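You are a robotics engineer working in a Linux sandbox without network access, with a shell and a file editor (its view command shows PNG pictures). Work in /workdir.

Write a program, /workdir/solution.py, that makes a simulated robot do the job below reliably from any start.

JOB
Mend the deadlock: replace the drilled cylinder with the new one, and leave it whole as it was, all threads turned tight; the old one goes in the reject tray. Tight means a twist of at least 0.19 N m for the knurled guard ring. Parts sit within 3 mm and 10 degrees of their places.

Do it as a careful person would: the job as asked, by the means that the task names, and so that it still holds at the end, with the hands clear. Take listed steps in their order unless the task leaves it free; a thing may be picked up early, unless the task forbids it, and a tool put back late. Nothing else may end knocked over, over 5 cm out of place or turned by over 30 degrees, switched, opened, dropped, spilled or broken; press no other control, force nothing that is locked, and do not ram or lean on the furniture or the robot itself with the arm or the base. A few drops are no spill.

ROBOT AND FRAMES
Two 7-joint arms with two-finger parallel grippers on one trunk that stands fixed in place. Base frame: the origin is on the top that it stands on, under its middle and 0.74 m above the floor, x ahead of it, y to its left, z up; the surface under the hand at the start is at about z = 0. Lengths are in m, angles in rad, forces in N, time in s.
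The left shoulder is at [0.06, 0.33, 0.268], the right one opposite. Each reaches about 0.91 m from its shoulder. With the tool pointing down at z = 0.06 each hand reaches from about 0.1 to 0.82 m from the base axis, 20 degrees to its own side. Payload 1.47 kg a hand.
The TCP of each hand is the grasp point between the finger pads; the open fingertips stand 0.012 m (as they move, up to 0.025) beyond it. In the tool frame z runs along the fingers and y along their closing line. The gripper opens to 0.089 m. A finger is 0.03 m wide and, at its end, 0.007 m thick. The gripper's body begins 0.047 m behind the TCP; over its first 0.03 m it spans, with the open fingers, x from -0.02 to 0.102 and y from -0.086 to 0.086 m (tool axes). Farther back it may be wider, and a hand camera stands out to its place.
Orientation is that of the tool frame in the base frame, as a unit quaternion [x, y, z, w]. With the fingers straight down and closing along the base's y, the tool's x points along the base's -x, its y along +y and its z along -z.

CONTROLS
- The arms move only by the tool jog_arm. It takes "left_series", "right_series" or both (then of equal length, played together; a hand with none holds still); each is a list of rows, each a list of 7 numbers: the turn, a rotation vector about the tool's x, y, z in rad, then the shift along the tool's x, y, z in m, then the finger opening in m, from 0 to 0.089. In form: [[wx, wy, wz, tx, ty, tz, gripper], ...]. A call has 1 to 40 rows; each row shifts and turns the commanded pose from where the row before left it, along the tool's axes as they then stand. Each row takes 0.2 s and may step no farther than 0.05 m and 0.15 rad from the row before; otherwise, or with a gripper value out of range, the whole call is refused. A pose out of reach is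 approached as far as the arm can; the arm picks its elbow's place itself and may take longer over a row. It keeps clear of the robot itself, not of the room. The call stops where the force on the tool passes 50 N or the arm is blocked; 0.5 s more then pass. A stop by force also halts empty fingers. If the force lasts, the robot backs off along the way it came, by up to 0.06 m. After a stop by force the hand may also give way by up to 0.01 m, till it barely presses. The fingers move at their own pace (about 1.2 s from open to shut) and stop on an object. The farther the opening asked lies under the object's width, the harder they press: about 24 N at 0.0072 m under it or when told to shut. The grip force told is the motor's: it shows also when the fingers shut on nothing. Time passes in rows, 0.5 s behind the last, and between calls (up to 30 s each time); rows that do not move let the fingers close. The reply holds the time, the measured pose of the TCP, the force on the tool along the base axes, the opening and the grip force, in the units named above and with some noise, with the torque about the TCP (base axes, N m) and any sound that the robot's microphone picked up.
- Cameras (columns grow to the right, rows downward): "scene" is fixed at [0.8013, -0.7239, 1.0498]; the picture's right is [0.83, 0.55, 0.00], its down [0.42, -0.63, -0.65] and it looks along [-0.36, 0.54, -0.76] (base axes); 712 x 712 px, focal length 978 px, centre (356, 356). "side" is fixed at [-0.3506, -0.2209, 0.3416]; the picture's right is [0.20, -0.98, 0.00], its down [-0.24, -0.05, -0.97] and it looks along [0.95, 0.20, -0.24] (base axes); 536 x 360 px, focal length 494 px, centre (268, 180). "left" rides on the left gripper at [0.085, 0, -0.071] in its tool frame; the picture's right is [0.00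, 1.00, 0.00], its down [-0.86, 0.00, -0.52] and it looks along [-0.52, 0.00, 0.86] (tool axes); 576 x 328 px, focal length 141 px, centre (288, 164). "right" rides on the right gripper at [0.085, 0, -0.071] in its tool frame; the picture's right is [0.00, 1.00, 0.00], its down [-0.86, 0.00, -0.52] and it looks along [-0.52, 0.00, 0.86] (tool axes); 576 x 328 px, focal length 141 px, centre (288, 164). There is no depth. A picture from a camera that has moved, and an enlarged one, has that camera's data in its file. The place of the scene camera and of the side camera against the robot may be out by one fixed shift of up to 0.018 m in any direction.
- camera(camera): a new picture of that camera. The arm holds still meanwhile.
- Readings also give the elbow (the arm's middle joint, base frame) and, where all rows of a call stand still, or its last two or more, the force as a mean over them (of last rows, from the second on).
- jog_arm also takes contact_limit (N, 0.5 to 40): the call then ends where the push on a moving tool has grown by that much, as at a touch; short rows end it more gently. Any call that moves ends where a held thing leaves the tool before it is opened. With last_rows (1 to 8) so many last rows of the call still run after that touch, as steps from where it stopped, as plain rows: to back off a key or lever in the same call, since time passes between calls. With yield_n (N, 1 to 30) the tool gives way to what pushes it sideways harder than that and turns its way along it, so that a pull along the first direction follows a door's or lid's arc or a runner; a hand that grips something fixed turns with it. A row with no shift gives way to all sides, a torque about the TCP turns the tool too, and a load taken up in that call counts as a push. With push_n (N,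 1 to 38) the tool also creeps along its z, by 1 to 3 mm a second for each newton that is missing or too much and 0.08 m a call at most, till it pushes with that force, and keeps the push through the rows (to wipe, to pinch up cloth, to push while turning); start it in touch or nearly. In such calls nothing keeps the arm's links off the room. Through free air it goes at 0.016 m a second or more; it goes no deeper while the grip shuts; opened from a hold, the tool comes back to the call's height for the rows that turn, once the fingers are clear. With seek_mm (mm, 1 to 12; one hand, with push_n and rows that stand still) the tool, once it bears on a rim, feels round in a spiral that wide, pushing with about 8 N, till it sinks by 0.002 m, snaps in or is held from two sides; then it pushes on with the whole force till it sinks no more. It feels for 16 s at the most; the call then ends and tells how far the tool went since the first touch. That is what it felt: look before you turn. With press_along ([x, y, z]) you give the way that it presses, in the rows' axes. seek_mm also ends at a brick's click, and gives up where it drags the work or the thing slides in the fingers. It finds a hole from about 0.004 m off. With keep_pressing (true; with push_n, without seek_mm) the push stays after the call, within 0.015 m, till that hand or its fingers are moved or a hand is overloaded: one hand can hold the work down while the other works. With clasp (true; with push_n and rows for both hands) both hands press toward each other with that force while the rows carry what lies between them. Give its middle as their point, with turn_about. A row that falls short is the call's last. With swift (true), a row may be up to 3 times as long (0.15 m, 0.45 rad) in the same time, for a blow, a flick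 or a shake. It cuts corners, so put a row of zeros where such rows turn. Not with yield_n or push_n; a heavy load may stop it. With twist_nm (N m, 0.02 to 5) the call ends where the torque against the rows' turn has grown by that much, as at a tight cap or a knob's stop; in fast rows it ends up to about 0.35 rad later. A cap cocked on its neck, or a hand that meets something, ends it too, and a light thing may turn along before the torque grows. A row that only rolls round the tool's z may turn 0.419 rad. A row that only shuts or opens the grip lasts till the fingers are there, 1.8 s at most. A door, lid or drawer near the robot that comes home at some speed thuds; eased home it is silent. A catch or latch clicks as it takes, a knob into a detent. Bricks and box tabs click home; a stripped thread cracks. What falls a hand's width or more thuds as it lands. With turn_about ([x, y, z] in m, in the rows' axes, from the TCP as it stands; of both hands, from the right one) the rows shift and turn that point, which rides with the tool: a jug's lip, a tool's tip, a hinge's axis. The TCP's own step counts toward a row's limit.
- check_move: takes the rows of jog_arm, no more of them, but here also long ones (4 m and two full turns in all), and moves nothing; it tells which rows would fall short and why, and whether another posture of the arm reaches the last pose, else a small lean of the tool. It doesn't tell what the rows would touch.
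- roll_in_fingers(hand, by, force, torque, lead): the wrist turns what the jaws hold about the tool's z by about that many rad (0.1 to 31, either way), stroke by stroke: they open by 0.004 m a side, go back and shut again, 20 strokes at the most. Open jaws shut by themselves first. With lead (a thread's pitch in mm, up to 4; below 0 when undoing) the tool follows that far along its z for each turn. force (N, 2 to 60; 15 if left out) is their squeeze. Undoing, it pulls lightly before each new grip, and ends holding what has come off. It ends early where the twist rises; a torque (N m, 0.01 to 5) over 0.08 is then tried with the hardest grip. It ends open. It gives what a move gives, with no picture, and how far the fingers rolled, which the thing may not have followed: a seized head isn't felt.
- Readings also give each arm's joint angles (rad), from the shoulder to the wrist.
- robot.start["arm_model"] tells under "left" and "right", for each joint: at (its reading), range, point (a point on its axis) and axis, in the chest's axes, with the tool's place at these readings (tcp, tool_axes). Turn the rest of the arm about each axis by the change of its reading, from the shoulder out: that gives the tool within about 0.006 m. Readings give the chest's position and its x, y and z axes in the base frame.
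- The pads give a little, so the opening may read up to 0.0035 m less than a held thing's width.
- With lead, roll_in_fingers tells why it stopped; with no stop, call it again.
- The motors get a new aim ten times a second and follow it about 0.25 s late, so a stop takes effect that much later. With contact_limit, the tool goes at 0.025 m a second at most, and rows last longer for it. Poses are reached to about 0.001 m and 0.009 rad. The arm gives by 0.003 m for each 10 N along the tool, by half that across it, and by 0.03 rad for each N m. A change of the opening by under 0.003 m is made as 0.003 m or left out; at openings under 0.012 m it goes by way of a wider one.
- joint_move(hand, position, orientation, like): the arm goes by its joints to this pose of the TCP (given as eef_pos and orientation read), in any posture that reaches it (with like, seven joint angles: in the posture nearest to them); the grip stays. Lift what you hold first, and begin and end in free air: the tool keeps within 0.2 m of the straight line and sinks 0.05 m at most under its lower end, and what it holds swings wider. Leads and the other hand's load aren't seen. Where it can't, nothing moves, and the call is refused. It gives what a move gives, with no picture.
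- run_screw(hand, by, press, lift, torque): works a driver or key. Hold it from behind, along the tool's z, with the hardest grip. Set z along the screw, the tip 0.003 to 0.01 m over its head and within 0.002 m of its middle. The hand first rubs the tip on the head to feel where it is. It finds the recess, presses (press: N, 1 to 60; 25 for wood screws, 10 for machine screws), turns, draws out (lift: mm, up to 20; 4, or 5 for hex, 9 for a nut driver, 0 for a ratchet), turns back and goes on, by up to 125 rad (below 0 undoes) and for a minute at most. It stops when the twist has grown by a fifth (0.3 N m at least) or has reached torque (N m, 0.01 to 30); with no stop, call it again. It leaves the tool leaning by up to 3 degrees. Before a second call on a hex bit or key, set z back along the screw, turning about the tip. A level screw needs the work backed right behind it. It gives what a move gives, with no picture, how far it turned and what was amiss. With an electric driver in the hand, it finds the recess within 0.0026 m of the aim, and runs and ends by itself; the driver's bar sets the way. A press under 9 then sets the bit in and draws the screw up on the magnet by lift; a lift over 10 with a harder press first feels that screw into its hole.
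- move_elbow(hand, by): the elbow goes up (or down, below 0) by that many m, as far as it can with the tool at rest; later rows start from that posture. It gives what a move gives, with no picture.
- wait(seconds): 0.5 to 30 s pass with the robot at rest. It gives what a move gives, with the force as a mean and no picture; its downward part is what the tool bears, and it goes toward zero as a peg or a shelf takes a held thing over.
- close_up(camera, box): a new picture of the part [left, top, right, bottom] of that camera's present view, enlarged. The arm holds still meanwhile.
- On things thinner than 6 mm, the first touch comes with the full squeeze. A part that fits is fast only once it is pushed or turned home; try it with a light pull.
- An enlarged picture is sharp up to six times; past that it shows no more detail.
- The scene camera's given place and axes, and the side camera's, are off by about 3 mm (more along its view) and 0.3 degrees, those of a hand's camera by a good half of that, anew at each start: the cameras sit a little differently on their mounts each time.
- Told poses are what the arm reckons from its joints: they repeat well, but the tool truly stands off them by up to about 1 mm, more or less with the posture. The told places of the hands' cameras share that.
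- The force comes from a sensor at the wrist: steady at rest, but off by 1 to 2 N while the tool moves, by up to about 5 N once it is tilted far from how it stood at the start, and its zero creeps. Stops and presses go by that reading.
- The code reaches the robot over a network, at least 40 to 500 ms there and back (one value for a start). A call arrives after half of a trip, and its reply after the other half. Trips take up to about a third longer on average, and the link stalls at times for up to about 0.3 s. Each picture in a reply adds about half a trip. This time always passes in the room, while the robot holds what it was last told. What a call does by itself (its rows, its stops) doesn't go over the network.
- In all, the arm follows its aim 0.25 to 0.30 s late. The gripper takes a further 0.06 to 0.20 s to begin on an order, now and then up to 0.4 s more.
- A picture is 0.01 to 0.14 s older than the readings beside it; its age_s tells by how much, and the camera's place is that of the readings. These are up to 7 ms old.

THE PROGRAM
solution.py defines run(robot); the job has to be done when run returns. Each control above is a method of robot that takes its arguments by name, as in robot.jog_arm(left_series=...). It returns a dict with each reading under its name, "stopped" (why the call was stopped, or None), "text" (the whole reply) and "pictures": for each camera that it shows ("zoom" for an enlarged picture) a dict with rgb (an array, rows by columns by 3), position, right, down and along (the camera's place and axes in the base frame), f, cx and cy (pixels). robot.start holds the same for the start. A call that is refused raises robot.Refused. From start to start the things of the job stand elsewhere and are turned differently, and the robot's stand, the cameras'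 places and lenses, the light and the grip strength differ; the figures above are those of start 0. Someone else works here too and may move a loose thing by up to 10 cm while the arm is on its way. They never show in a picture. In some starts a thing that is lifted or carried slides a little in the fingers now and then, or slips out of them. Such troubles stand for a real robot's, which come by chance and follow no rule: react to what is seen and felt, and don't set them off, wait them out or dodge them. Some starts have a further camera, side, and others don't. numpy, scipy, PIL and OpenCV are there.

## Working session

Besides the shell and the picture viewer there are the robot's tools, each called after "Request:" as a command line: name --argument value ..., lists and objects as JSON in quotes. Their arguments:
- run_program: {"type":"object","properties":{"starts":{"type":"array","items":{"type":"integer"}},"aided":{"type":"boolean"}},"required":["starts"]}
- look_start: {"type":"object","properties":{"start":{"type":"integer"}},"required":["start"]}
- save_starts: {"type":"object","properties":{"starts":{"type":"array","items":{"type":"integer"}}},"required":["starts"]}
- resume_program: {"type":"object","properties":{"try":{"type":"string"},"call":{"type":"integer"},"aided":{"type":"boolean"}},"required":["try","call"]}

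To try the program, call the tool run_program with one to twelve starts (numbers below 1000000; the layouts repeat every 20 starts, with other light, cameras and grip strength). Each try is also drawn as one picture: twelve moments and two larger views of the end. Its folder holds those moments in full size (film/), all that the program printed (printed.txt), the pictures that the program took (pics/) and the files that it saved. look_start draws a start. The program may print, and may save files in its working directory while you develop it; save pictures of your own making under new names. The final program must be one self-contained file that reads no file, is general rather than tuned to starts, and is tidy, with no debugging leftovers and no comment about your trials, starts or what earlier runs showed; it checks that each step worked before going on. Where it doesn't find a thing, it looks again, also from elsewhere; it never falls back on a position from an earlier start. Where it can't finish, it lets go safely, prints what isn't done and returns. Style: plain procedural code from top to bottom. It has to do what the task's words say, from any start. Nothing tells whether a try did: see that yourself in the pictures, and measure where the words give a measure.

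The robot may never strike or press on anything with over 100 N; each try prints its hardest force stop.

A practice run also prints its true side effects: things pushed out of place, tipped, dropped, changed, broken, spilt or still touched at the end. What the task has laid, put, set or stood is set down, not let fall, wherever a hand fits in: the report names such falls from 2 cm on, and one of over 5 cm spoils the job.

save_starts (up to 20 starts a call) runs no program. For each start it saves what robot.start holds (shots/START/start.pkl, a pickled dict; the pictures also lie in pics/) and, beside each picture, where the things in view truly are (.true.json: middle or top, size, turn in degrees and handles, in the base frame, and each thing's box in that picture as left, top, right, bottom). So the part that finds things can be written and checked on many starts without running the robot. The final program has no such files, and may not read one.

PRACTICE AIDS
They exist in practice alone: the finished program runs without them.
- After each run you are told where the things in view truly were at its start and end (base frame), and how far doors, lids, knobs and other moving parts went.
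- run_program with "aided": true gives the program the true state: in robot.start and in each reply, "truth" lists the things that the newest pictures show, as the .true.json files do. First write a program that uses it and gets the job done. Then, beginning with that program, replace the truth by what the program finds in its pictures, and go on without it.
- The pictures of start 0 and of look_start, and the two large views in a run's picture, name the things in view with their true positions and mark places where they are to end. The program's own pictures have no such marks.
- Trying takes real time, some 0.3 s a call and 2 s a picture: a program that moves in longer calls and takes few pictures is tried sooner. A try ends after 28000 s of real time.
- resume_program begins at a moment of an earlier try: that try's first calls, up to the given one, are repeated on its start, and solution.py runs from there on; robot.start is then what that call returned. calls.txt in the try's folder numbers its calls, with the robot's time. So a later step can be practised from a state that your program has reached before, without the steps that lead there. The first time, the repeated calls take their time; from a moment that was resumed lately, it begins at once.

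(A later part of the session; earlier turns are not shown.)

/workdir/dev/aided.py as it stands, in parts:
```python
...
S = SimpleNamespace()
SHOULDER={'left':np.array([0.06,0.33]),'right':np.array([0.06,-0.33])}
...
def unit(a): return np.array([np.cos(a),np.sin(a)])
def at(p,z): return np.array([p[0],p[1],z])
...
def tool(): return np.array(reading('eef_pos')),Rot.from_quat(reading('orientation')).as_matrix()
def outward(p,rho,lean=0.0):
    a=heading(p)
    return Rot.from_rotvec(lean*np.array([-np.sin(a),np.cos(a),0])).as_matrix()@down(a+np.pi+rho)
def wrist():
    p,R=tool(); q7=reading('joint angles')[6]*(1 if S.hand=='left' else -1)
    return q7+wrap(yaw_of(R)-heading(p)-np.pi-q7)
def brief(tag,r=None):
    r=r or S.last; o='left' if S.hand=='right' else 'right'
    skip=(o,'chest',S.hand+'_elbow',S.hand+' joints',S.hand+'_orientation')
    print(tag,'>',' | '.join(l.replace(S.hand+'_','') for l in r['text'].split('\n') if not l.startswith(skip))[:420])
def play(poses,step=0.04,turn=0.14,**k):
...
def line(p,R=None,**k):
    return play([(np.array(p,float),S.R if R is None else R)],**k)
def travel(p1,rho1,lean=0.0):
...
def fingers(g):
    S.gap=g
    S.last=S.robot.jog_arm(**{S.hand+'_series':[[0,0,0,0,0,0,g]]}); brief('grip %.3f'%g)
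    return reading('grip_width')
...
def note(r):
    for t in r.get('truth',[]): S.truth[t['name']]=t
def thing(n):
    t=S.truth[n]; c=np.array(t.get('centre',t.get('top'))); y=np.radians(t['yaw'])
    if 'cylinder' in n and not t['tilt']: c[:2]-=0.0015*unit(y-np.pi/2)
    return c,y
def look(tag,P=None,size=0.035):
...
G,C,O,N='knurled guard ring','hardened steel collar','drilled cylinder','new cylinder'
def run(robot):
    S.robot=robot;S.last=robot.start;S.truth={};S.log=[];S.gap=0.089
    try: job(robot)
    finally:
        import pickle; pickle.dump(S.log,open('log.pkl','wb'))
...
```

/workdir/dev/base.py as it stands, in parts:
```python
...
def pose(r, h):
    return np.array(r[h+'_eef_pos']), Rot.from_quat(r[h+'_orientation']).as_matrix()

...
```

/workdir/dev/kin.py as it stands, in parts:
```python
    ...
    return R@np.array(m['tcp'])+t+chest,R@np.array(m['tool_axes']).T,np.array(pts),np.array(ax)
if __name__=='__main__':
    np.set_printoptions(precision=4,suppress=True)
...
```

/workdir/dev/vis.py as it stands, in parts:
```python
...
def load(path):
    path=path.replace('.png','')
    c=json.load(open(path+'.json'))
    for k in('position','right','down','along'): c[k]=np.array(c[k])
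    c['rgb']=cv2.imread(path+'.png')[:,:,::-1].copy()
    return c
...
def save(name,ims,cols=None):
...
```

```bash
cd /workdir; cat > dev/pr.py <<'EOF'
import sys,re
for l in open(sys.argv[1]+'/printed.txt'):
    l=l.rstrip()
    l=re.sub(r"\('reject ', [^)]*\)","",l)
    l=re.sub(r"; the commanded pose.*","",l)
    l=re.sub(r"\| joint angles: \[[^]]*\]","",l) if len(sys.argv)<3 else l
    l=l.replace("the force on the tool changed by as much as was asked","contact").replace('gripper_force','gf').replace('grip_width','w').replace('wrist_torque','T').replace('ft_force','F').replace('eef_pos','p').replace('time_s','t')
    l=re.sub(r"\| mean force: \[[^]]*\]","",l).replace(', ',' ').replace("'","")
    print(l[:330])
EOF
python3 dev/pr.py runs/007_start12; ls runs/007_start12
```

```text
look survey [(new cyl [0.12 0.077 0.02] 102.0 0) (knurled [0.25 0.25 0.059] -90.0 0) (drilled [0.248 0.25 0.05] -90.0 0) ]
look ring [(new cyl [0.12 0.077 0.02] 102.0 0) (knurled [0.25 0.25 0.059] -90.0 0) (drilled [0.248 0.25 0.05] -90.0 0) ]
look ring [(new cyl [0.12 0.077 0.02] 102.0 0) (knurled [0.25 0.25 0.059] -90.0 0) (drilled [0.248 0.25 0.05] -90.0 0) ]
look ring [(new cyl [0.12 0.077 0.02] 102.0 0) (knurled [0.25 0.25 0.059] -90.0 0) (drilled [0.248 0.25 0.05] -90.0 0) ]
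play [0.25  0.25  0.069] err [0.5 0.6 0.2] > t: 31.6 | p: [0.2505 0.2506 0.0692] | F: [0.0 0.0 0.1] | T: [0.0 0.0 0.0] | w: 0.0749 | gf: 0.0 
undo > t: 98.2 | p: [0.2499 0.25 0.0726] | F: [0.2 -0.1 0.0]  | T: [0.0 0.02 0.0] | w: 0.0695 | gf: 0.2  | fingers rolled: -15.533 | strokes: 6
undo > t: 116.7 | p: [0.2501 0.2494 0.0777] | F: [0.3 0.1 -2.4] | T: [-0.02 0.05 -0.01] | w: 0.0547 | gf: 27.7  | fingers rolled: -3.491 | strokes: 2 | stopped: it has come off its thread and is still held
look ring held [(new cyl [0.12 0.077 0.02] 102.0 0) (hardene [0.25 0.25 0.061] -90.0 0) (knurled [0.25 0.251 0.101] -81.0 0) (drilled [0.248 0.25 0.05] -90.0 0) ]
spots [0.25 0.07] [0.37 0.08]
look ring held [(new cyl [0.12 0.077 0.02] 102.0 0) (hardene [0.25 0.25 0.061] -90.0 0) (knurled [0.249 0.069 0.099] -103.0 0) (drilled [0.248 0.25 0.05] -90.0 0) ]
play [0.25  0.07  0.017] err [-0.3  0.3  7.7] > t: 124.1 | p: [0.2497 0.0703 0.0247] | F: [0.4 0.1 -2.2] | T: [-0.03 0.07 0.0] | w: 0.0547 | gf: 28.3  | stopped in row 9 (left hand): contact
grip 0.077 > t: 125.3 | p: [0.2504 0.0699 0.0247] | F: [0.4 0.1 -0.1]  | T: [-0.03 0.05 0.0] | w: 0.0771 | gf: 0.0 
look ring table [(new cyl [0.12 0.077 0.02] 102.0 0) (knurled [0.25 0.07 0.015] -103.0 0) (drilled [0.248 0.25 0.05] -90.0 0) ]
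look collar on [(new cyl [0.12 0.077 0.02] 102.0 0) (hardene [0.25 0.25 0.061] -90.0 0) (knurled [0.25 0.07 0.015] -103.0 0) (drilled [0.248 0.25 0.05] -90.0 0) ]
play [0.25  0.25  0.079] err [0.4 0.4 0.6] > t: 131.7 | p: [0.2504 0.2504 0.0796] | F: [0.6 0.1 0.1] | T: [-0.02 0.08 0.0] | w: 0.0585 | gf: 0.0 
grip 0.025 > t: 133.1 | p: [0.2505 0.2505 0.0796] | F: [0.6 0.4 0.1]  | T: [-0.03 0.07 -0.01] | w: 0.0395 | gf: 28.5 
look collar held on [(new cyl [0.12 0.077 0.02] 102.0 0) (hardene [0.25 0.25 0.061] -90.0 0) (knurled [0.25 0.07 0.015] -103.0 0) (drilled [0.248 0.25 0.05] -90.0 0) ]
look collar held [(new cyl [0.12 0.077 0.02] 102.0 0) (hardene [0.25 0.249 0.086] -91.0 1) (knurled [0.25 0.07 0.015] -103.0 0) (drilled [0.248 0.25 0.05] -90.0 0) ]
look collar held [(new cyl [0.12 0.077 0.02] 102.0 0) (hardene [0.369 0.08 0.086] -106.0 0) (knurled [0.25 0.07 0.015] -103.0 0) (drilled [0.248 0.25 0.05] -90.0 0) ]
play [0.37  0.08  0.018] err [-0.   0.4  8.4] > t: 141.4 | p: [0.37 0.0804 0.0264] | F: [0.6 0.1 0.4] | T: [-0.03 0.07 -0.01] | w: 0.0395 | gf: 27.6  | stopped in row 8 (left hand): contact
grip 0.060 > t: 142.6 | p: [0.37 0.0805 0.0263] | F: [0.3 0.1 0.1]  | T: [-0.03 0.05 0.0] | w: 0.0597 | gf: 0.0 
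look collar table [(new cyl [0.12 0.077 0.02] 102.0 0) (hardene [0.37 0.08 0.008] -107.0 0) (knurled [0.25 0.07 0.015] -103.0 0) (drilled [0.248 0.25 0.05] -90.0 0) ]
look old on [(new cyl [0.12 0.077 0.02] 102.0 0) (hardene [0.37 0.08 0.008] -107.0 0) (knurled [0.25 0.07 0.015] -103.0 0) (drilled [0.248 0.25 0.05] -90.0 0) ]
play [0.25 0.25 0.08] err [-0.6  0.4  0.4] > t: 149.1 | p: [0.2494 0.2504 0.0804] | F: [0.5 0.3 0.3] | T: [-0.05 0.08 0.0] | w: 0.0498 | gf: 0.1 
grip 0.015 > t: 150.7 | p: [0.2494 0.2504 0.0803] | F: [0.6 0.4 0.3]  | T: [-0.08 0.07 0.0] | w: 0.0293 | gf: 27.9 
look old held on [(new cyl [0.12 0.077 0.02] 102.0 0) (hardene [0.37 0.08 0.008] -107.0 0) (knurled [0.25 0.07 0.015] -103.0 0) (drilled [0.248 0.25 0.05] -90.0 0) ]
look old held [(new cyl [0.12 0.077 0.02] 102.0 0) (hardene [0.37 0.08 0.008] -107.0 0) (knurled [0.25 0.07 0.015] -103.0 0) (drilled [0.248 0.25 0.087] -90.0 0) ]
look tray [(new cyl [0.12 0.077 0.02] 102.0 0) (hardene [0.37 0.08 0.008] -107.0 0) (knurled [0.25 0.07 0.015] -103.0 0) (drilled [0.244 0.45 0.088] -120.0 1) ]
play [0.2459 0.4506 0.046 ] err [-0.3 -0.3  8.7] > t: 159.0 | p: [0.2456 0.4503 0.0547] | F: [0.6 0.3 -1.7] | T: [-0.05 0.07 -0.01] | w: 0.0293 | gf: 27.5  | stopped in row 8 (left hand): contact
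grip 0.049 > t: 160.4 | p: [0.2459 0.4505 0.0544] | F: [0.5 0.3 0.3]  | T: [-0.05 0.06 -0.01] | w: 0.0483 | gf: 0.0 
look old tray [(new cyl [0.12 0.077 0.02] 102.0 0) (hardene [0.37 0.08 0.008] -107.0 0) (knurled [0.25 0.07 0.015] -103.0 0) (drilled [0.243 0.45 0.024] -119.0 0) ]
look bore [(new cyl [0.12 0.077 0.02] 102.0 0) (hardene [0.37 0.08 0.008] -107.0 0) (knurled [0.25 0.07 0.015] -103.0 0) (drilled [0.243 0.45 0.024] -119.0 0) ]
look new table [(new cyl [0.12 0.077 0.02] 102.0 0) (hardene [0.37 0.08 0.008] -107.0 0) (knurled [0.25 0.07 0.015] -103.0 0) (drilled [0.243 0.45 0.024] -119.0 0) ]
play [0.1185 0.0767 0.05  ] err [ 0.3 -0.1  0.2] > t: 176.0 | p: [0.1188 0.0766 0.0502] | F: [0.6 0.4 0.4] | T: [-0.06 0.09 -0.01] | w: 0.0483 | gf: 0.1 
grip 0.015 > t: 177.4 | p: [0.1188 0.0766 0.0502] | F: [0.7 0.5 0.4]  | T: [-0.08 0.09 0.0] | w: 0.0289 | gf: 28.1 
look new held table [(new cyl [0.12 0.076 0.02] 102.0 0) (hardene [0.37 0.08 0.008] -107.0 0) (knurled [0.25 0.07 0.015] -103.0 0) (drilled [0.243 0.45 0.024] -119.0 0) ]
look new held [(new cyl [0.12 0.078 0.088] 102.0 0) (hardene [0.37 0.08 0.008] -107.0 0) (knurled [0.25 0.07 0.015] -103.0 0) (drilled [0.243 0.45 0.024] -119.0 0) ]
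look new held over [(new cyl [0.248 0.249 0.088] -90.0 0) (hardene [0.37 0.08 0.008] -107.0 0) (knurled [0.25 0.07 0.015] -103.0 0) (drilled [0.243 0.45 0.024] -119.0 0) ]
look new held near [(new cyl [0.248 0.25 0.077] -90.0 0) (hardene [0.37 0.08 0.008] -107.0 0) (knurled [0.25 0.07 0.015] -103.0 0) (drilled [0.243 0.45 0.024] -119.0 0) ]
play [0.2503 0.2504 0.0752] err [ 0.  -0.3 26.6] > t: 187.2 | p: [0.2503 0.2501 0.1018] | F: [0.7 0.3 -1.6] | T: [-0.06 0.1 0.0] | w: 0.0289 | gf: 28.2  | stopped in row 5 (left hand): contact
look new in [(new cyl [0.249 0.25 0.071] -90.0 0) (hardene [0.37 0.08 0.008] -107.0 0) (knurled [0.25 0.07 0.015] -103.0 0) (drilled [0.243 0.45 0.024] -119.0 0) ]
seek > t: 194.3 | p: [0.2491 0.2498 0.0801] | F: [1.1 1.2 -1.2]  | T: [-0.03 0.06 -0.02] | w: 0.0289 | gf: 28.0  | the left tool went since the first touch: [-0.0015 -0.0002 0.0] | stopped in row 10 (left hand): it sank and bears again or is held from two sides; the com
look new in [(new cyl [0.248 0.25 0.05] -89.0 1) (hardene [0.37 0.08 0.008] -107.0 0) (knurled [0.25 0.07 0.015] -103.0 0) (drilled [0.243 0.45 0.024] -119.0 0) ]
grip 0.050 > t: 195.9 | p: [0.2492 0.2496 0.0802] | F: [0.6 0.4 0.2]  | T: [-0.06 0.08 -0.01] | w: 0.0505 | gf: 0.1 
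look new on [(new cyl [0.248 0.25 0.05] -89.0 0) (hardene [0.37 0.08 0.008] -107.0 0) (knurled [0.25 0.07 0.015] -103.0 0) (drilled [0.243 0.45 0.024] -119.0 0) ]
look collar table [(new cyl [0.248 0.25 0.05] -89.0 0) (hardene [0.37 0.08 0.008] -107.0 0) (knurled [0.25 0.07 0.015] -103.0 0) (drilled [0.243 0.45 0.024] -119.0 0) ]
play [0.37  0.08  0.026] err [-0.7  0.4 -0.1] > t: 202.6 | p: [0.3693 0.0804 0.0259] | F: [0.8 0.5 0.6] | T: [-0.09 0.11 -0.01] | w: 0.0604 | gf: 0.0 
grip 0.025 > t: 204.0 | p: [0.3694 0.0807 0.026] | F: [0.6 0.7 1.1]  | T: [-0.12 0.06 -0.01] | w: 0.0395 | gf: 27.2 
look collar held [(new cyl [0.248 0.25 0.05] -89.0 0) (hardene [0.37 0.078 0.087] -107.0 1) (knurled [0.25 0.07 0.015] -103.0 0) (drilled [0.243 0.45 0.024] -119.0 0) ]
play [0.25  0.25  0.105] err [ 58.7 -82.6   0.2] > t: 207.0 | p: [0.3087 0.1674 0.1052] | F: [0.4 0.3 0.5] | T: [-0.06 0.06 -0.01] | w: 0.0251 | gf: 0.1  | stopped in row 5 (left hand): the held thing left the tool
look collar held over [(new cyl [0.248 0.25 0.05] -89.0 0) (hardene [0.337 0.127 0.008] -108.0 0) (knurled [0.25 0.07 0.015] -103.0 0) (drilled [0.243 0.45 0.024] -119.0 0) ]
play [0.2217 0.2904 0.1532] err [-0.4  0.2  0.2] > t: 224.4 | p: [0.2213 0.2906 0.1534] | F: [0.4 0.3 0.3] | T: [-0.05 0.06 -0.01] | w: 0.0251 | gf: 0.0 
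look collar in [(new cyl [0.248 0.25 0.05] -89.0 0) (hardene [0.337 0.127 0.008] -108.0 0) (knurled [0.25 0.07 0.015] -103.0 0) (drilled [0.243 0.45 0.024] -119.0 0) ]
grip 0.058 > t: 226.4 | p: [0.2214 0.2905 0.1534] | F: [0.5 0.4 0.4]  | T: [-0.07 0.07 -0.01] | w: 0.0585 | gf: 0.1 
look collar on new [(new cyl [0.248 0.25 0.05] -89.0 0) (hardene [0.337 0.127 0.008] -108.0 0) (knurled [0.25 0.07 0.015] -103.0 0) (drilled [0.243 0.45 0.024] -119.0 0) ]
look ring table [(new cyl [0.248 0.25 0.05] -89.0 0) (hardene [0.337 0.127 0.008] -108.0 0) (knurled [0.25 0.07 0.015] -103.0 0) (drilled [0.243 0.45 0.024] -119.0 0) ]
play [0.25  0.07  0.026] err [-0.1  0.4  0.1] > t: 233.6 | p: [0.2499 0.0704 0.0261] | F: [0.4 0.5 0.6] | T: [-0.08 0.06 0.0] | w: 0.0783 | gf: 0.1 
grip 0.040 > t: 235.1 | p: [0.25 0.0703 0.0261] | F: [0.3 0.3 0.6]  | T: [-0.09 0.0 -0.02] | w: 0.0547 | gf: 27.9 
play [0.25 0.07 0.11] err [-0.7 -0.7  0.6] > t: 236.3 | p: [0.2493 0.0693 0.1106] | F: [0.6 0.3 0.0] | T: [-0.05 0.07 -0.01] | w: 0.0403 | gf: 0.0  | stopped in row 3 (left hand): the held thing left the tool
look ring held [(new cyl [0.248 0.25 0.05] -89.0 0) (hardene [0.337 0.127 0.008] -108.0 0) (knurled [0.246 0.065 0.015] -97.0 0) (drilled [0.243 0.45 0.024] -119.0 0) ]
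look ring held over [(new cyl [0.248 0.25 0.05] -89.0 0) (hardene [0.337 0.127 0.008] -108.0 0) (knurled [0.246 0.065 0.015] -97.0 0) (drilled [0.243 0.45 0.024] -119.0 0) ]
play [0.2539 0.4348 0.1527] err [ 0.9 -3.8  5.6] > t: 260.2 | p: [0.2548 0.431 0.1583] | F: [0.5 0.2 0.4] | T: [-0.03 0.07 -0.01] | w: 0.0403 | gf: 0.1 
look ring in [(new cyl [0.248 0.25 0.05] -89.0 0) (hardene [0.337 0.127 0.008] -108.0 0) (knurled [0.246 0.065 0.015] -97.0 0) (drilled [0.243 0.45 0.024] -119.0 0) ]
do up > t: 263.2 | p: [0.2547 0.4308 0.1581] | F: [0.6 0.1 0.4]  | T: [-0.03 0.08 -0.01] | w: 0.0 | gf: 20.5  | fingers rolled: 0.0 | strokes: 0 | stopped: the jaws are shut and hold nothing
look ring on [(new cyl [0.248 0.25 0.05] -89.0 0) (hardene [0.337 0.127 0.008] -108.0 0) (knurled [0.246 0.065 0.015] -97.0 0) (drilled [0.243 0.45 0.024] -119.0 0) ]
play [0.25 0.25 0.11] err [-2.   0.6 -1.4] > t: 265.0 | p: [0.248 0.2506 0.1086] | F: [0.7 0.6 0.5] | T: [-0.09 0.1 -0.02] | w: 0.0802 | gf: 0.1 
look ring end [(new cyl [0.248 0.25 0.05] -89.0 0) (hardene [0.337 0.127 0.008] -108.0 0) (knurled [0.246 0.065 0.015] -97.0 0) (drilled [0.243 0.45 0.024] -119.0 0) ]
look end [(new cyl [0.248 0.25 0.05] -89.0 0) (hardene [0.337 0.127 0.008] -108.0 0) (knurled [0.246 0.065 0.015] -97.0 0) (drilled [0.243 0.45 0.024] -119.0 0) ]
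calls.txt
film
film.png
log.pkl
pics
printed.txt
solution.py
```

```bash
cd /workdir; ls -l --time-style=full-iso runs/007_start12 runs/007_start12/pics | awk '{print $7,$9}' | head -20; cat > dev/logv.py <<'EOF'
import sys; sys.path.insert(0,'/workdir/dev')
from vis import *
def sheet(run,key='zoom',scale=0.55,cols=5,name='m',sel=None):
    log=pickle.load(open(f'/workdir/runs/{run}/log.pkl','rb'));ims=[]
    for i,r in enumerate(log):
        if key in r and (sel is None or sel(r['tag'])):
            im=cv2.resize(r[key]['rgb'],None,fx=scale*576/r[key]['rgb'].shape[1],fy=scale*576/r[key]['rgb'].shape[1],interpolation=cv2.INTER_AREA)[:int(328*scale)].copy()
            cv2.putText(im,f"{i} {r['tag']}",(3,12),0,0.45,(0,255,0),1);ims.append(im)
    save(name,ims,cols)
if __name__=='__main__': sheet(sys.argv[1],*sys.argv[2:3])
EOF
python3 dev/logv.py 007_start12; ls -la runs/007_start12/log.pkl; df -h /workdir | tail -1
```

```text
 
 
00:00:00.000000000 calls.txt
09:46:19.132821959 film
00:00:00.000000000 film.png
09:45:35.408821959 log.pkl
09:45:35.289460207 pics
09:45:35.304821959 printed.txt
09:30:50.446096720 solution.py
 
 
 
00:00:00.000000000 000_left.json
00:00:00.000000000 000_left.png
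00:00:00.000000000 000_right.json
00:00:00.000000000 000_right.png
00:00:00.000000000 000_scene.json
00:00:00.000000000 000_scene.png
00:00:00.000000000 000_side.json
00:00:00.000000000 000_side.png
-rw-r--r-- 1 agent agent 42400415 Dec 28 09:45 runs/007_start12/log.pkl
/dev/vda        252G  1.6G   80G   2% /
```

View /workdir/pics/m.png

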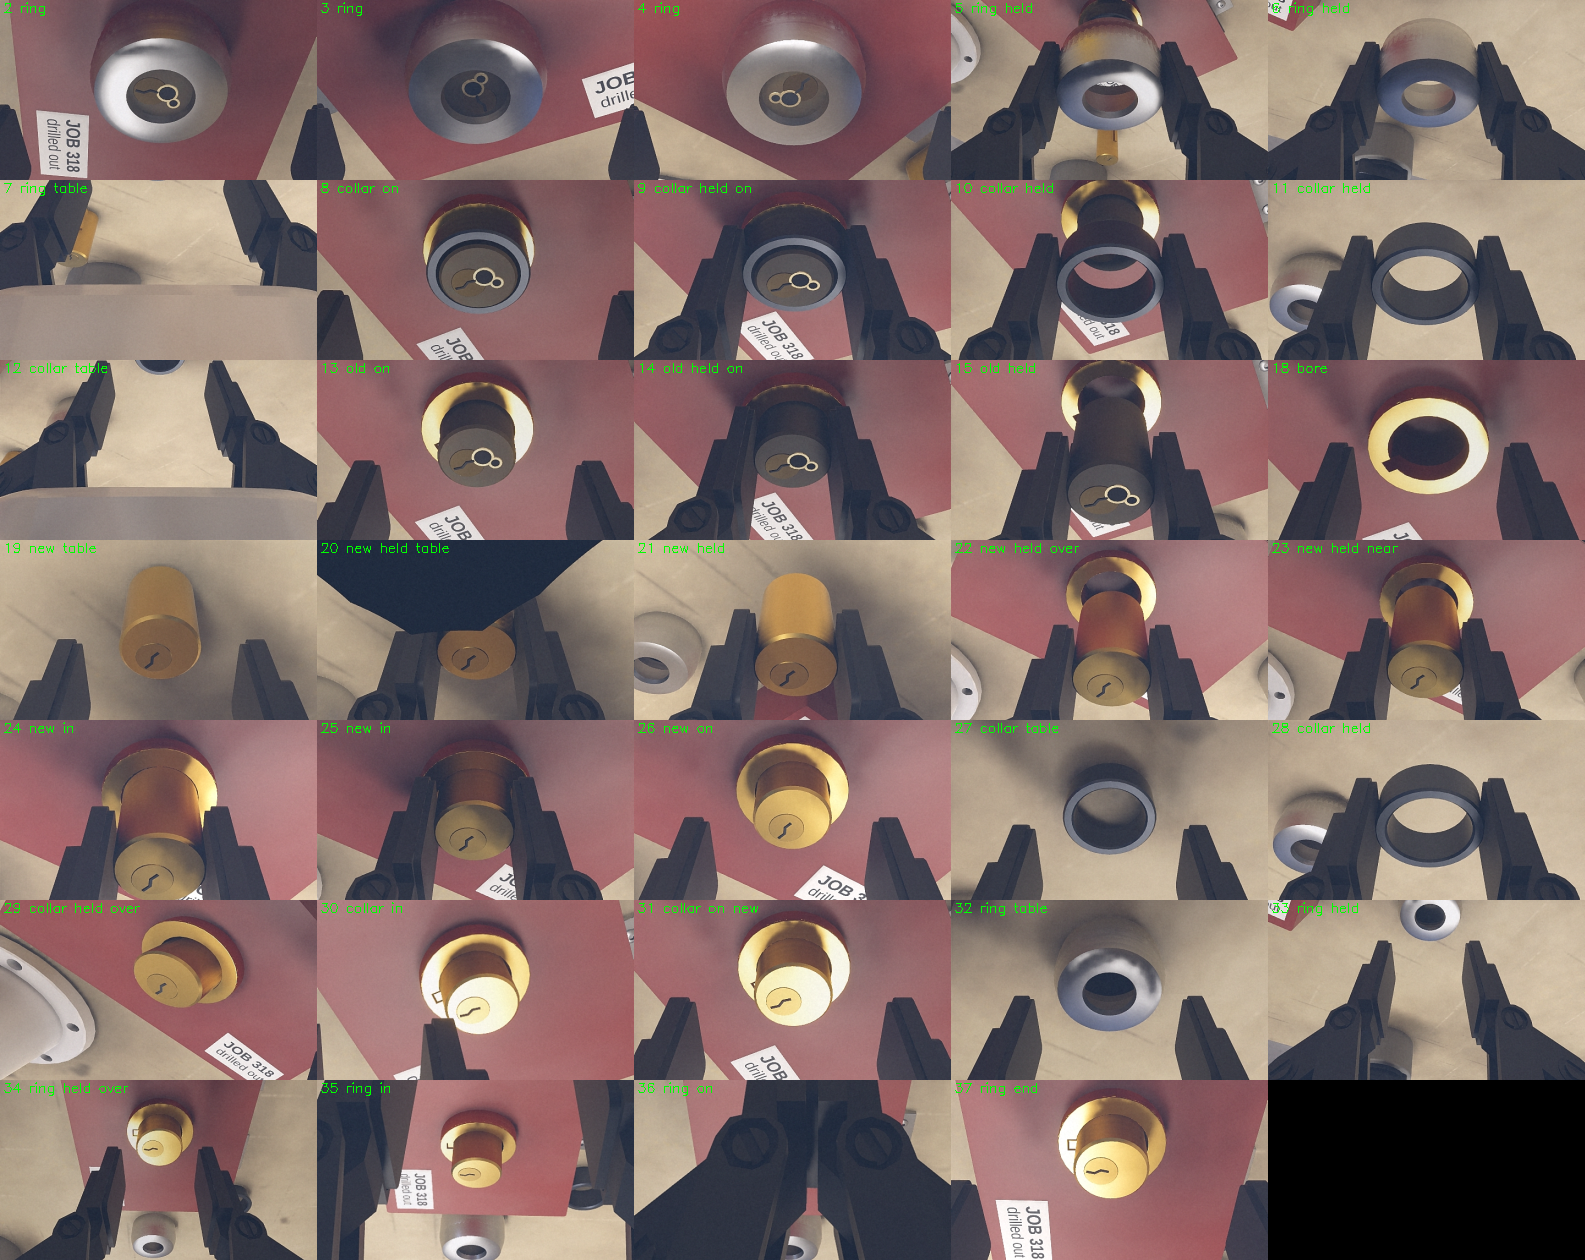

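```bash
cd /workdir; python3 - <<'EOF'
s=open('dev/aided.py').read()
s=s[:s.index("def run(robot):")]
s+='''
import time
class Timed:
    def __init__(s,r): s.r=r; s.T={}; s.start=r.start; s.t=0
    def __getattr__(s,n):
        f=getattr(s.r,n)
        def g(**k):
            t=time.time(); r=f(**k); e=s.T.setdefault(n,[0,0,0]); e[0]+=1; e[1]+=time.time()-t
            if 'time_s' in r: e[2]+=r['time_s']-s.t; s.t=r['time_s']
            return r
        return g
'''
open('dev/alib.py','w').write(s)
EOF
cat dev/alib.py > solution.py; cat >> solution.py <<'EOF'
def run(robot):
    robot=Timed(robot)
    S.robot=robot;S.last=robot.start;S.truth={};S.log=[];S.gap=0.089
    t0=time.time()
    try: job(robot)
    finally:
        import pickle; pickle.dump(S.log,open('log.pkl','wb')); print(robot.T,t0,time.time()-t0)
def twist(p,rho,dz,**k):
    p0,_=tool(); r0=wrist(); n=int(np.ceil(abs(rho-r0)/k.pop('by',0.14)))
    return play([(at(p,p0[2]+dz*i/n),outward(p,r0+(rho-r0)*i/n)) for i in range(1,n+1)],**k)
def job(robot):
    note(robot.start)
    L,y=thing(G); M=np.array([unit(y),unit(y+np.pi/2)])
    L=M.T@(np.round(M@L[:2]/0.05)*0.05); S.lock,S.yaw=L,y
    near=min(SHOULDER,key=lambda h:np.hypot(*(L-SHOULDER[h])))
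    S.hand='left' if near=='right' else 'right'; s=1 if S.hand=='left' else -1
    p,R=tool(); line(at(p,0.40),R)
    travel([0.06+0.35*np.cos(1.2),s*(0.33+0.35*np.sin(1.2)),0.40],np.sign(wrist())*2.0)
    S.hand=near
    p,R=tool(); line(at(p,max(p[2],0.33)),R)
    travel(at(L,0.30),np.sign(wrist())*1.57); look('survey')
    k=np.sign(wrist())
    for rho in(2.1*k,0,-2.1*k):
        travel(at(L,0.105),rho); look('ring',at(L,0.07))
    travel(at(L,0.105),-2.3)
    S.gap=0.070; line(at(L,0.069),step=0.01)
    fingers(0.04)
    for i in range(6):
        twist(L,wrist()+0.04,0,by=0.01); brief('break')
    for i in range(9):
        twist(L,2.3,0.0011); brief('stroke')
        p,S.R=tool(); z=p[2]
        if not line(at(L,z+0.006),step=0.003,contact_limit=7): break
        brief('pulled'); fingers(0.068); twist(L,-2.3,0.069+0.0011*(i+1)-tool()[0][2]); fingers(0.04)
    S.R=outward(L,2.3)
    line(at(L,0.11),step=0.01); look('ring held',at(L,0.10),0.05)
    line(at(L,0.082),step=0.01)
    line(at(L,0.066),step=0.002,contact_limit=4); look('ring in',at(L,0.07),0.045)
    for i in range(9):
        st=twist(L,-2.3,-0.0011,twist_nm=0.12); brief('stroke')
        if st: break
        z=tool()[0][2]; fingers(0.068); twist(L,2.3,0); fingers(0.04)
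    look('ring on',at(L,0.07),0.045)
    for i in range(14):
        S.last=robot.jog_arm(**{S.hand+'_series':[[0,0,0.01,0,0,0,S.gap]]*3}); brief('tighten %.3f'%wrist())
    look('ring on',at(L,0.07),0.045)
    fingers(0.07); S.R=tool()[1]; line(at(L,0.12))
EOF
```

```text
(no output)
```

Request:
run_program --starts '[5,14,8,0]' --aided true

```text
start 5: the program ran to its end; ended at 246 s after 93 calls; force stops 1, the hardest at 67 N; side effects: none; picture: runs/008_start5/film.png
truly, at the start (base frame, m): new cylinder middle [0.37, -0.402, 0.02], turned 172.0 degrees; knurled guard ring middle [0.283, -0.283, 0.059], turned -45.0 degrees; drilled cylinder middle [0.282, -0.284, 0.05], turned -45.0 degrees; door scrap top [0.138, -0.145, 0.004], turned -45.0 degrees; leaflet middle [0.378, -0.073, 0.133], turned -36.0 degrees; reject tray middle [0.138, -0.145, 0.015], turned -45.0 degrees
truly, at the end (base frame, m): new cylinder middle [0.37, -0.402, 0.02], turned 172.0 degrees; knurled guard ring middle [0.283, -0.283, 0.059], turned -75.0 degrees; drilled cylinder middle [0.282, -0.284, 0.05], turned -45.0 degrees; door scrap top [0.138, -0.145, 0.004], turned -45.0 degrees; leaflet middle [0.378, -0.073, 0.133], turned -36.0 degrees; reject tray middle [0.138, -0.145, 0.015], turned -45.0 degrees
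 grip_width: 0.0547 | gripper_force: 27.9 | joint angles: [0.384, -0.62, -0.244, 3.056, -0.211, 0.709, -1.751] | stops so far: 1, the hardest at 67 N
tighten 1.870 > time_s: 237.3 | eef_pos: [0.2829, -0.283, 0.0764] | ft_force: [-0.7, -0.4, 1.0] | wrist_torque: [0.06, -0.27, 0.55] | grip_width: 0.0547 | gripper_force: 28.4 | joint angles: [0.382, -0.62, -0.241, 3.056, -0.208, 0.707, -1.735] | stops so far: 1, the hardest at 67 N
tighten 1.847 > time_s: 238.6 | eef_pos: [0.2829, -0.283, 0.0764] | ft_force: [0.6, -0.7, -0.1] | wrist_torque: [-0.05, 0.03, 0.82] | grip_width: 0.0553 | gripper_force: 28.3 | joint angles: [0.377, -0.62, -0.236, 3.058, -0.204, 0.707, -1.714] | stops so far: 1, the hardest at 67 N
tighten 1.813 > time_s: 239.8 | eef_pos: [0.2827, -0.2827, 0.0763] | ft_force: [-0.2, 3.2, 0.3] | wrist_torque: [0.03, 0.1, 0.69] | grip_width: 0.0556 | gripper_force: 27.8 | joint angles: [0.374, -0.62, -0.229, 3.06, -0.197, 0.705, -1.686] | stops so far: 1, the hardest at 67 N
tighten 1.781 > time_s: 241.0 | eef_pos: [0.2826, -0.2826, 0.0763] | ft_force: [0.5, -0.1, 0.3] | wrist_torque: [0.01, 0.07, 0.64] | grip_width: 0.056 | gripper_force: 27.9 | joint angles: [0.368, -0.62, -0.222, 3.06, -0.19, 0.703, -1.658] | stops so far: 1, the hardest at 67 N
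tighten 1.745 > time_s: 242.2 | eef_pos: [0.2827, -0.2826, 0.0763] | ft_force: [0.8, 0.4, 0.2] | wrist_torque: [-0.05, 0.03, 0.62] | grip_width: 0.056 | gripper_force: 27.5 | joint angles: [0.361, -0.616, -0.206, 3.058, -0.187, 0.703, -1.618] | stops so far: 1, the hardest at 67 N
tighten 1.715 > time_s: 243.4 | eef_pos: [0.2828, -0.2829, 0.0762] | ft_force: [-0.8, 2.5, 0.3] | wrist_torque: [0.01, 0.02, 0.49] | grip_width: 0.0563 | gripper_force: 27.9 | joint angles: [0.356, -0.616, -0.202, 3.06, -0.18, 0.703, -1.595] | stops so far: 1, the hardest at 67 N
look ring on [('new cyl', [0.37, -0.402, 0.02], 172.0, 0), ('knurled', [0.283, -0.283, 0.059], -75.0, 0), ('drilled', [0.282, -0.284, 0.05], -45.0, 0), ('reject ', [0.138, -0.145, 0.015], -45.0, 0)]
grip 0.070 > time_s: 245.0 | eef_pos: [0.2828, -0.2829, 0.0761] | ft_force: [0.4, 0.3, 0.2] | mean force: [0.13, 0.68, 0.1] | wrist_torque: [-0.04, 0.07, 0.01] | grip_width: 0.07 | gripper_force: 0.1 | joint angles: [0.353, -0.616, -0.199, 3.06, -0.176, 0.702, -1.58] | stops so far: 1, the hardest at 67 N
{'jog_arm': [78, 963.3771059513092, 246.0], 'camera': [8, 9.651866912841797, 0], 'close_up': [7, 8.848618030548096, 0]} 1798451319.2104902 982.171418428421

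start 14: the program ran to its end; ended at 250 s after 93 calls; force stops 0; side effects: none; picture: runs/008_start14/film.png
truly, at the start (base frame, m): new cylinder middle [0.225, -0.046, 0.02], turned -5.0 degrees; knurled guard ring middle [0.2, 0.15, 0.059], turned -90.0 degrees; drilled cylinder middle [0.198, 0.15, 0.05], turned -90.0 degrees; door scrap top [0.195, 0.35, 0.004], turned -90.0 degrees; door viewer box middle [0.655, -0.4, 0.04], turned -83.0 degrees; leaflet middle [0.506, 0.253, 0.133], turned -72.0 degrees; reject tray middle [0.195, 0.35, 0.015], turned -90.0 degrees; door chain box middle [0.655, 0.71, 0.035], turned -97.0 degrees
truly, at the end (base frame, m): new cylinder middle [0.225, -0.046, 0.02], turned -5.0 degrees; knurled guard ring middle [0.2, 0.15, 0.059], turned -118.0 degrees; drilled cylinder middle [0.198, 0.15, 0.05], turned -90.0 degrees; door scrap top [0.195, 0.35, 0.004], turned -90.0 degrees; reject tray middle [0.195, 0.35, 0.015], turned -90.0 degrees; leaflet middle [0.506, 0.253, 0.133], turned -72.0 degrees
| eef_pos: [0.2001, 0.1497, 0.0785] | ft_force: [-1.8, 0.9, 1.9] | wrist_torque: [-0.1, -0.31, 0.05] | grip_width: 0.0547 | gripper_force: 23.0 | joint angles: [0.421, -0.714, 0.651, 3.033, 0.579, 0.805, 1.531]
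tighten 1.893 > time_s: 238.1 | eef_pos: [0.2001, 0.1497, 0.0784] | ft_force: [-2.3, -0.1, 1.5] | wrist_torque: [-0.16, -0.22, 0.22] | grip_width: 0.0547 | gripper_force: 22.9 | joint angles: [0.428, -0.714, 0.642, 3.035, 0.574, 0.801, 1.501]
tighten 1.869 > time_s: 239.4 | eef_pos: [0.2001, 0.1496, 0.0784] | ft_force: [-0.1, -2.8, -0.1] | wrist_torque: [0.01, 0.13, 0.26] | grip_width: 0.0547 | gripper_force: 22.8 | joint angles: [0.431, -0.71, 0.637, 3.035, 0.571, 0.799, 1.48]
tighten 1.835 > time_s: 240.7 | eef_pos: [0.2, 0.1496, 0.0784] | ft_force: [-0.8, -1.2, -0.2] | wrist_torque: [0.01, 0.07, 0.29] | grip_width: 0.0547 | gripper_force: 22.9 | joint angles: [0.438, -0.71, 0.63, 3.035, 0.565, 0.796, 1.45]
tighten 1.813 > time_s: 242.1 | eef_pos: [0.2, 0.1496, 0.0784] | ft_force: [-2.1, 2.1, 3.1] | wrist_torque: [-0.24, -0.22, 0.23] | grip_width: 0.0547 | gripper_force: 22.4 | joint angles: [0.44, -0.707, 0.625, 3.035, 0.56, 0.796, 1.431]
tighten 1.782 > time_s: 243.4 | eef_pos: [0.2, 0.1496, 0.0784] | ft_force: [0.1, 0.0, -0.2] | wrist_torque: [0.09, -0.07, 0.19] | grip_width: 0.0547 | gripper_force: 22.8 | joint angles: [0.445, -0.703, 0.616, 3.035, 0.555, 0.794, 1.4]
tighten 1.754 > time_s: 244.7 | eef_pos: [0.2, 0.1497, 0.0784] | ft_force: [0.5, -2.8, -0.3] | wrist_torque: [0.31, 0.29, 0.33] | grip_width: 0.0547 | gripper_force: 23.3 | joint angles: [0.45, -0.702, 0.607, 3.037, 0.552, 0.791, 1.372]
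tighten 1.721 > time_s: 246.1 | eef_pos: [0.2, 0.1496, 0.0784] | ft_force: [-3.9, -1.5, 0.2] | wrist_torque: [0.05, -0.02, 0.23] | grip_width: 0.0547 | gripper_force: 22.4 | joint angles: [0.456, -0.7, 0.606, 3.037, 0.543, 0.789, 1.349]
look ring on [('new cyl', [0.225, -0.046, 0.02], -5.0, 0), ('knurled', [0.2, 0.15, 0.059], -118.0, 0), ('drilled', [0.198, 0.15, 0.05], -90.0, 0), ('reject ', [0.195, 0.35, 0.015], -90.0, 0)]
grip 0.070 > time_s: 248.8 | eef_pos: [0.2001, 0.1497, 0.0784] | ft_force: [-0.2, -0.2, 0.0] | mean force: [-0.23, -0.21, -0.14] | wrist_torque: [0.03, -0.02, -0.02] | grip_width: 0.0705 | gripper_force: 0.0 | joint angles: [0.456, -0.7, 0.604, 3.037, 0.545, 0.789, 1.347]
{'jog_arm': [78, 868.3494474887848, 249.9], 'camera': [8, 11.395972728729248, 0], 'close_up': [7, 11.95791220664978, 0]} 1798451319.0515463 891.9992318153381

start 8: the program ran to its end; ended at 222 s after 89 calls; force stops 1, the hardest at 54 N; side effects: none; picture: runs/008_start8/film.png
truly, at the start (base frame, m): new cylinder middle [0.432, -0.526, 0.02], turned -61.0 degrees; knurled guard ring middle [0.354, -0.283, 0.059], turned -45.0 degrees; drilled cylinder middle [0.352, -0.284, 0.05], turned -45.0 degrees; door scrap top [0.209, -0.145, 0.004], turned -45.0 degrees; leaflet middle [0.568, -0.174, 0.133], turned -62.0 degrees; reject tray middle [0.209, -0.145, 0.015], turned -45.0 degrees
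truly, at the end (base frame, m): new cylinder middle [0.432, -0.526, 0.02], turned -61.0 degrees; knurled guard ring middle [0.354, -0.283, 0.059], turned -167.0 degrees; drilled cylinder middle [0.352, -0.284, 0.05], turned -45.0 degrees; door scrap top [0.209, -0.145, 0.004], turned -45.0 degrees; reject tray middle [0.209, -0.145, 0.015], turned -45.0 degrees; leaflet middle [0.568, -0.174, 0.133], turned -62.0 degrees
p_width: 0.0549 | gripper_force: 28.2 | joint angles: [0.22, -0.286, -0.072, 2.84, -0.033, 0.59, -1.92] | stops so far: 1, the hardest at 54 N
tighten 1.912 > time_s: 213.8 | eef_pos: [0.354, -0.2834, 0.0746] | ft_force: [0.0, -0.2, 0.1] | wrist_torque: [0.0, 0.01, 0.34] | grip_width: 0.0549 | gripper_force: 28.2 | joint angles: [0.216, -0.286, -0.066, 2.84, -0.03, 0.59, -1.892] | stops so far: 1, the hardest at 54 N
tighten 1.897 > time_s: 215.0 | eef_pos: [0.3538, -0.2831, 0.0745] | ft_force: [0.0, 0.2, -0.1] | wrist_torque: [-0.03, 0.0, 0.87] | grip_width: 0.0549 | gripper_force: 28.2 | joint angles: [0.215, -0.286, -0.063, 2.84, -0.03, 0.59, -1.874] | stops so far: 1, the hardest at 54 N
tighten 1.868 > time_s: 216.2 | eef_pos: [0.354, -0.2835, 0.0745] | ft_force: [0.2, -1.6, 0.3] | wrist_torque: [-0.02, -0.02, 0.87] | grip_width: 0.0552 | gripper_force: 28.0 | joint angles: [0.209, -0.286, -0.058, 2.84, -0.028, 0.588, -1.847] | stops so far: 1, the hardest at 54 N
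tighten 1.842 > time_s: 217.3 | eef_pos: [0.3538, -0.283, 0.0745] | ft_force: [-0.3, 1.2, 0.1] | wrist_torque: [0.0, 0.03, 0.87] | grip_width: 0.0555 | gripper_force: 27.7 | joint angles: [0.206, -0.286, -0.054, 2.841, -0.026, 0.588, -1.824] | stops so far: 1, the hardest at 54 N
tighten 1.804 > time_s: 218.5 | eef_pos: [0.3535, -0.2823, 0.0746] | ft_force: [-2.2, 1.8, 1.3] | wrist_torque: [0.05, -0.02, 0.79] | grip_width: 0.0555 | gripper_force: 28.1 | joint angles: [0.204, -0.286, -0.049, 2.84, -0.021, 0.59, -1.791] | stops so far: 1, the hardest at 54 N
tighten 1.772 > time_s: 219.7 | eef_pos: [0.3537, -0.2831, 0.0746] | ft_force: [-1.0, -0.1, 0.4] | wrist_torque: [0.02, -0.01, 0.63] | grip_width: 0.0561 | gripper_force: 27.9 | joint angles: [0.199, -0.284, -0.049, 2.84, -0.012, 0.59, -1.768] | stops so far: 1, the hardest at 54 N
look ring on [('new cyl', [0.432, -0.526, 0.02], -61.0, 0), ('knurled', [0.354, -0.283, 0.059], -167.0, 0), ('drilled', [0.352, -0.284, 0.05], -45.0, 0), ('reject ', [0.209, -0.145, 0.015], -45.0, 0)]
grip 0.070 > time_s: 221.0 | eef_pos: [0.3537, -0.2831, 0.0746] | ft_force: [-0.1, 0.0, 0.1] | mean force: [-0.14, -0.04, 0.14] | wrist_torque: [0.01, -0.03, 0.0] | grip_width: 0.0698 | gripper_force: 0.1 | joint angles: [0.197, -0.284, -0.045, 2.84, -0.012, 0.59, -1.751] | stops so far: 1, the hardest at 54 N
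{'jog_arm': [74, 823.7269988059998, 222.1], 'camera': [8, 8.216958045959473, 0], 'close_up': [7, 6.529851675033569, 0]} 1798451318.7945004 838.7683565616608

start 0: the program ran to its end; ended at 208 s after 89 calls; force stops 0; side effects: none; picture: runs/008_start0/film.png
truly, at the start (base frame, m): new cylinder middle [0.477, -0.18, 0.02], turned -101.0 degrees; knurled guard ring middle [0.45, -0.05, 0.059], turned 0.0 degrees; drilled cylinder middle [0.45, -0.052, 0.05], turned 0.0 degrees; door scrap top [0.25, -0.055, 0.004], turned 0.0 degrees; leaflet middle [0.536, 0.221, 0.133], turned -20.0 degrees; reject tray middle [0.25, -0.055, 0.015], turned 0.0 degrees
truly, at the end (base frame, m): new cylinder middle [0.477, -0.18, 0.02], turned -101.0 degrees; knurled guard ring middle [0.45, -0.05, 0.059], turned -121.0 degrees; drilled cylinder middle [0.45, -0.052, 0.05], turned 0.0 degrees; door scrap top [0.25, -0.055, 0.004], turned 0.0 degrees; reject tray middle [0.25, -0.055, 0.015], turned 0.0 degrees; leaflet middle [0.536, 0.221, 0.133], turned -20.0 degrees
.705, -2.103] | stops so far: 1
tighten 1.890 > time_s: 198.3 | eef_pos: [0.4494, -0.0498, 0.0743] | ft_force: [-1.6, 0.5, 0.5] | wrist_torque: [0.05, -0.06, 0.12] | grip_width: 0.0556 | gripper_force: 23.9 | joint angles: [1.162, 0.309, -0.548, 2.187, 0.25, 0.705, -2.07] | stops so far: 1
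tighten 1.860 > time_s: 199.5 | eef_pos: [0.4501, -0.0503, 0.0744] | ft_force: [0.0, -0.1, 0.3] | wrist_torque: [0.08, -0.04, 0.06] | grip_width: 0.0553 | gripper_force: 23.7 | joint angles: [1.164, 0.309, -0.552, 2.185, 0.255, 0.705, -2.044] | stops so far: 1
tighten 1.831 > time_s: 200.7 | eef_pos: [0.4497, -0.0499, 0.0745] | ft_force: [-0.8, 0.7, 0.3] | wrist_torque: [0.04, -0.04, 0.12] | grip_width: 0.0549 | gripper_force: 24.2 | joint angles: [1.168, 0.309, -0.555, 2.187, 0.255, 0.705, -2.014] | stops so far: 1
tighten 1.805 > time_s: 201.8 | eef_pos: [0.4496, -0.0499, 0.0745] | ft_force: [-0.2, -0.1, 0.2] | wrist_torque: [0.06, -0.05, 0.33] | grip_width: 0.0549 | gripper_force: 23.6 | joint angles: [1.171, 0.311, -0.557, 2.187, 0.257, 0.705, -1.991] | stops so far: 1
tighten 1.775 > time_s: 203.0 | eef_pos: [0.4496, -0.0499, 0.0745] | ft_force: [-0.3, -0.2, -0.1] | wrist_torque: [0.02, -0.1, 0.35] | grip_width: 0.0549 | gripper_force: 23.7 | joint angles: [1.173, 0.311, -0.56, 2.187, 0.258, 0.707, -1.963] | stops so far: 1
tighten 1.747 > time_s: 204.2 | eef_pos: [0.4496, -0.0498, 0.0745] | ft_force: [0.2, -0.4, -0.1] | wrist_torque: [0.06, -0.05, 0.35] | grip_width: 0.0549 | gripper_force: 23.9 | joint angles: [1.176, 0.311, -0.564, 2.187, 0.26, 0.707, -1.936] | stops so far: 1
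tighten 1.713 > time_s: 205.4 | eef_pos: [0.4496, -0.0498, 0.0745] | ft_force: [0.2, -0.6, 0.2] | wrist_torque: [0.09, -0.03, 0.35] | grip_width: 0.0549 | gripper_force: 24.0 | joint angles: [1.18, 0.312, -0.567, 2.187, 0.262, 0.707, -1.902] | stops so far: 1
look ring on [('new cyl', [0.477, -0.18, 0.02], -101.0, 0), ('knurled', [0.45, -0.05, 0.059], -121.0, 0), ('drilled', [0.45, -0.052, 0.05], 0.0, 0), ('reject ', [0.25, -0.055, 0.015], 0.0, 0)]
grip 0.070 > time_s: 206.7 | eef_pos: [0.4496, -0.0499, 0.0744] | ft_force: [-0.3, -0.4, 0.0] | mean force: [-0.16, -0.38, 0.0] | wrist_torque: [0.07, -0.06, 0.0] | grip_width: 0.0703 | gripper_force: 0.1 | joint angles: [1.182, 0.312, -0.569, 2.187, 0.264, 0.707, -1.894] | stops so far: 1
{'jog_arm': [74, 754.8513343334198, 207.7], 'camera': [8, 7.8945794105529785, 0], 'close_up': [7, 6.4455132484436035, 0]} 1798451319.1961398 769.4752879142761
```

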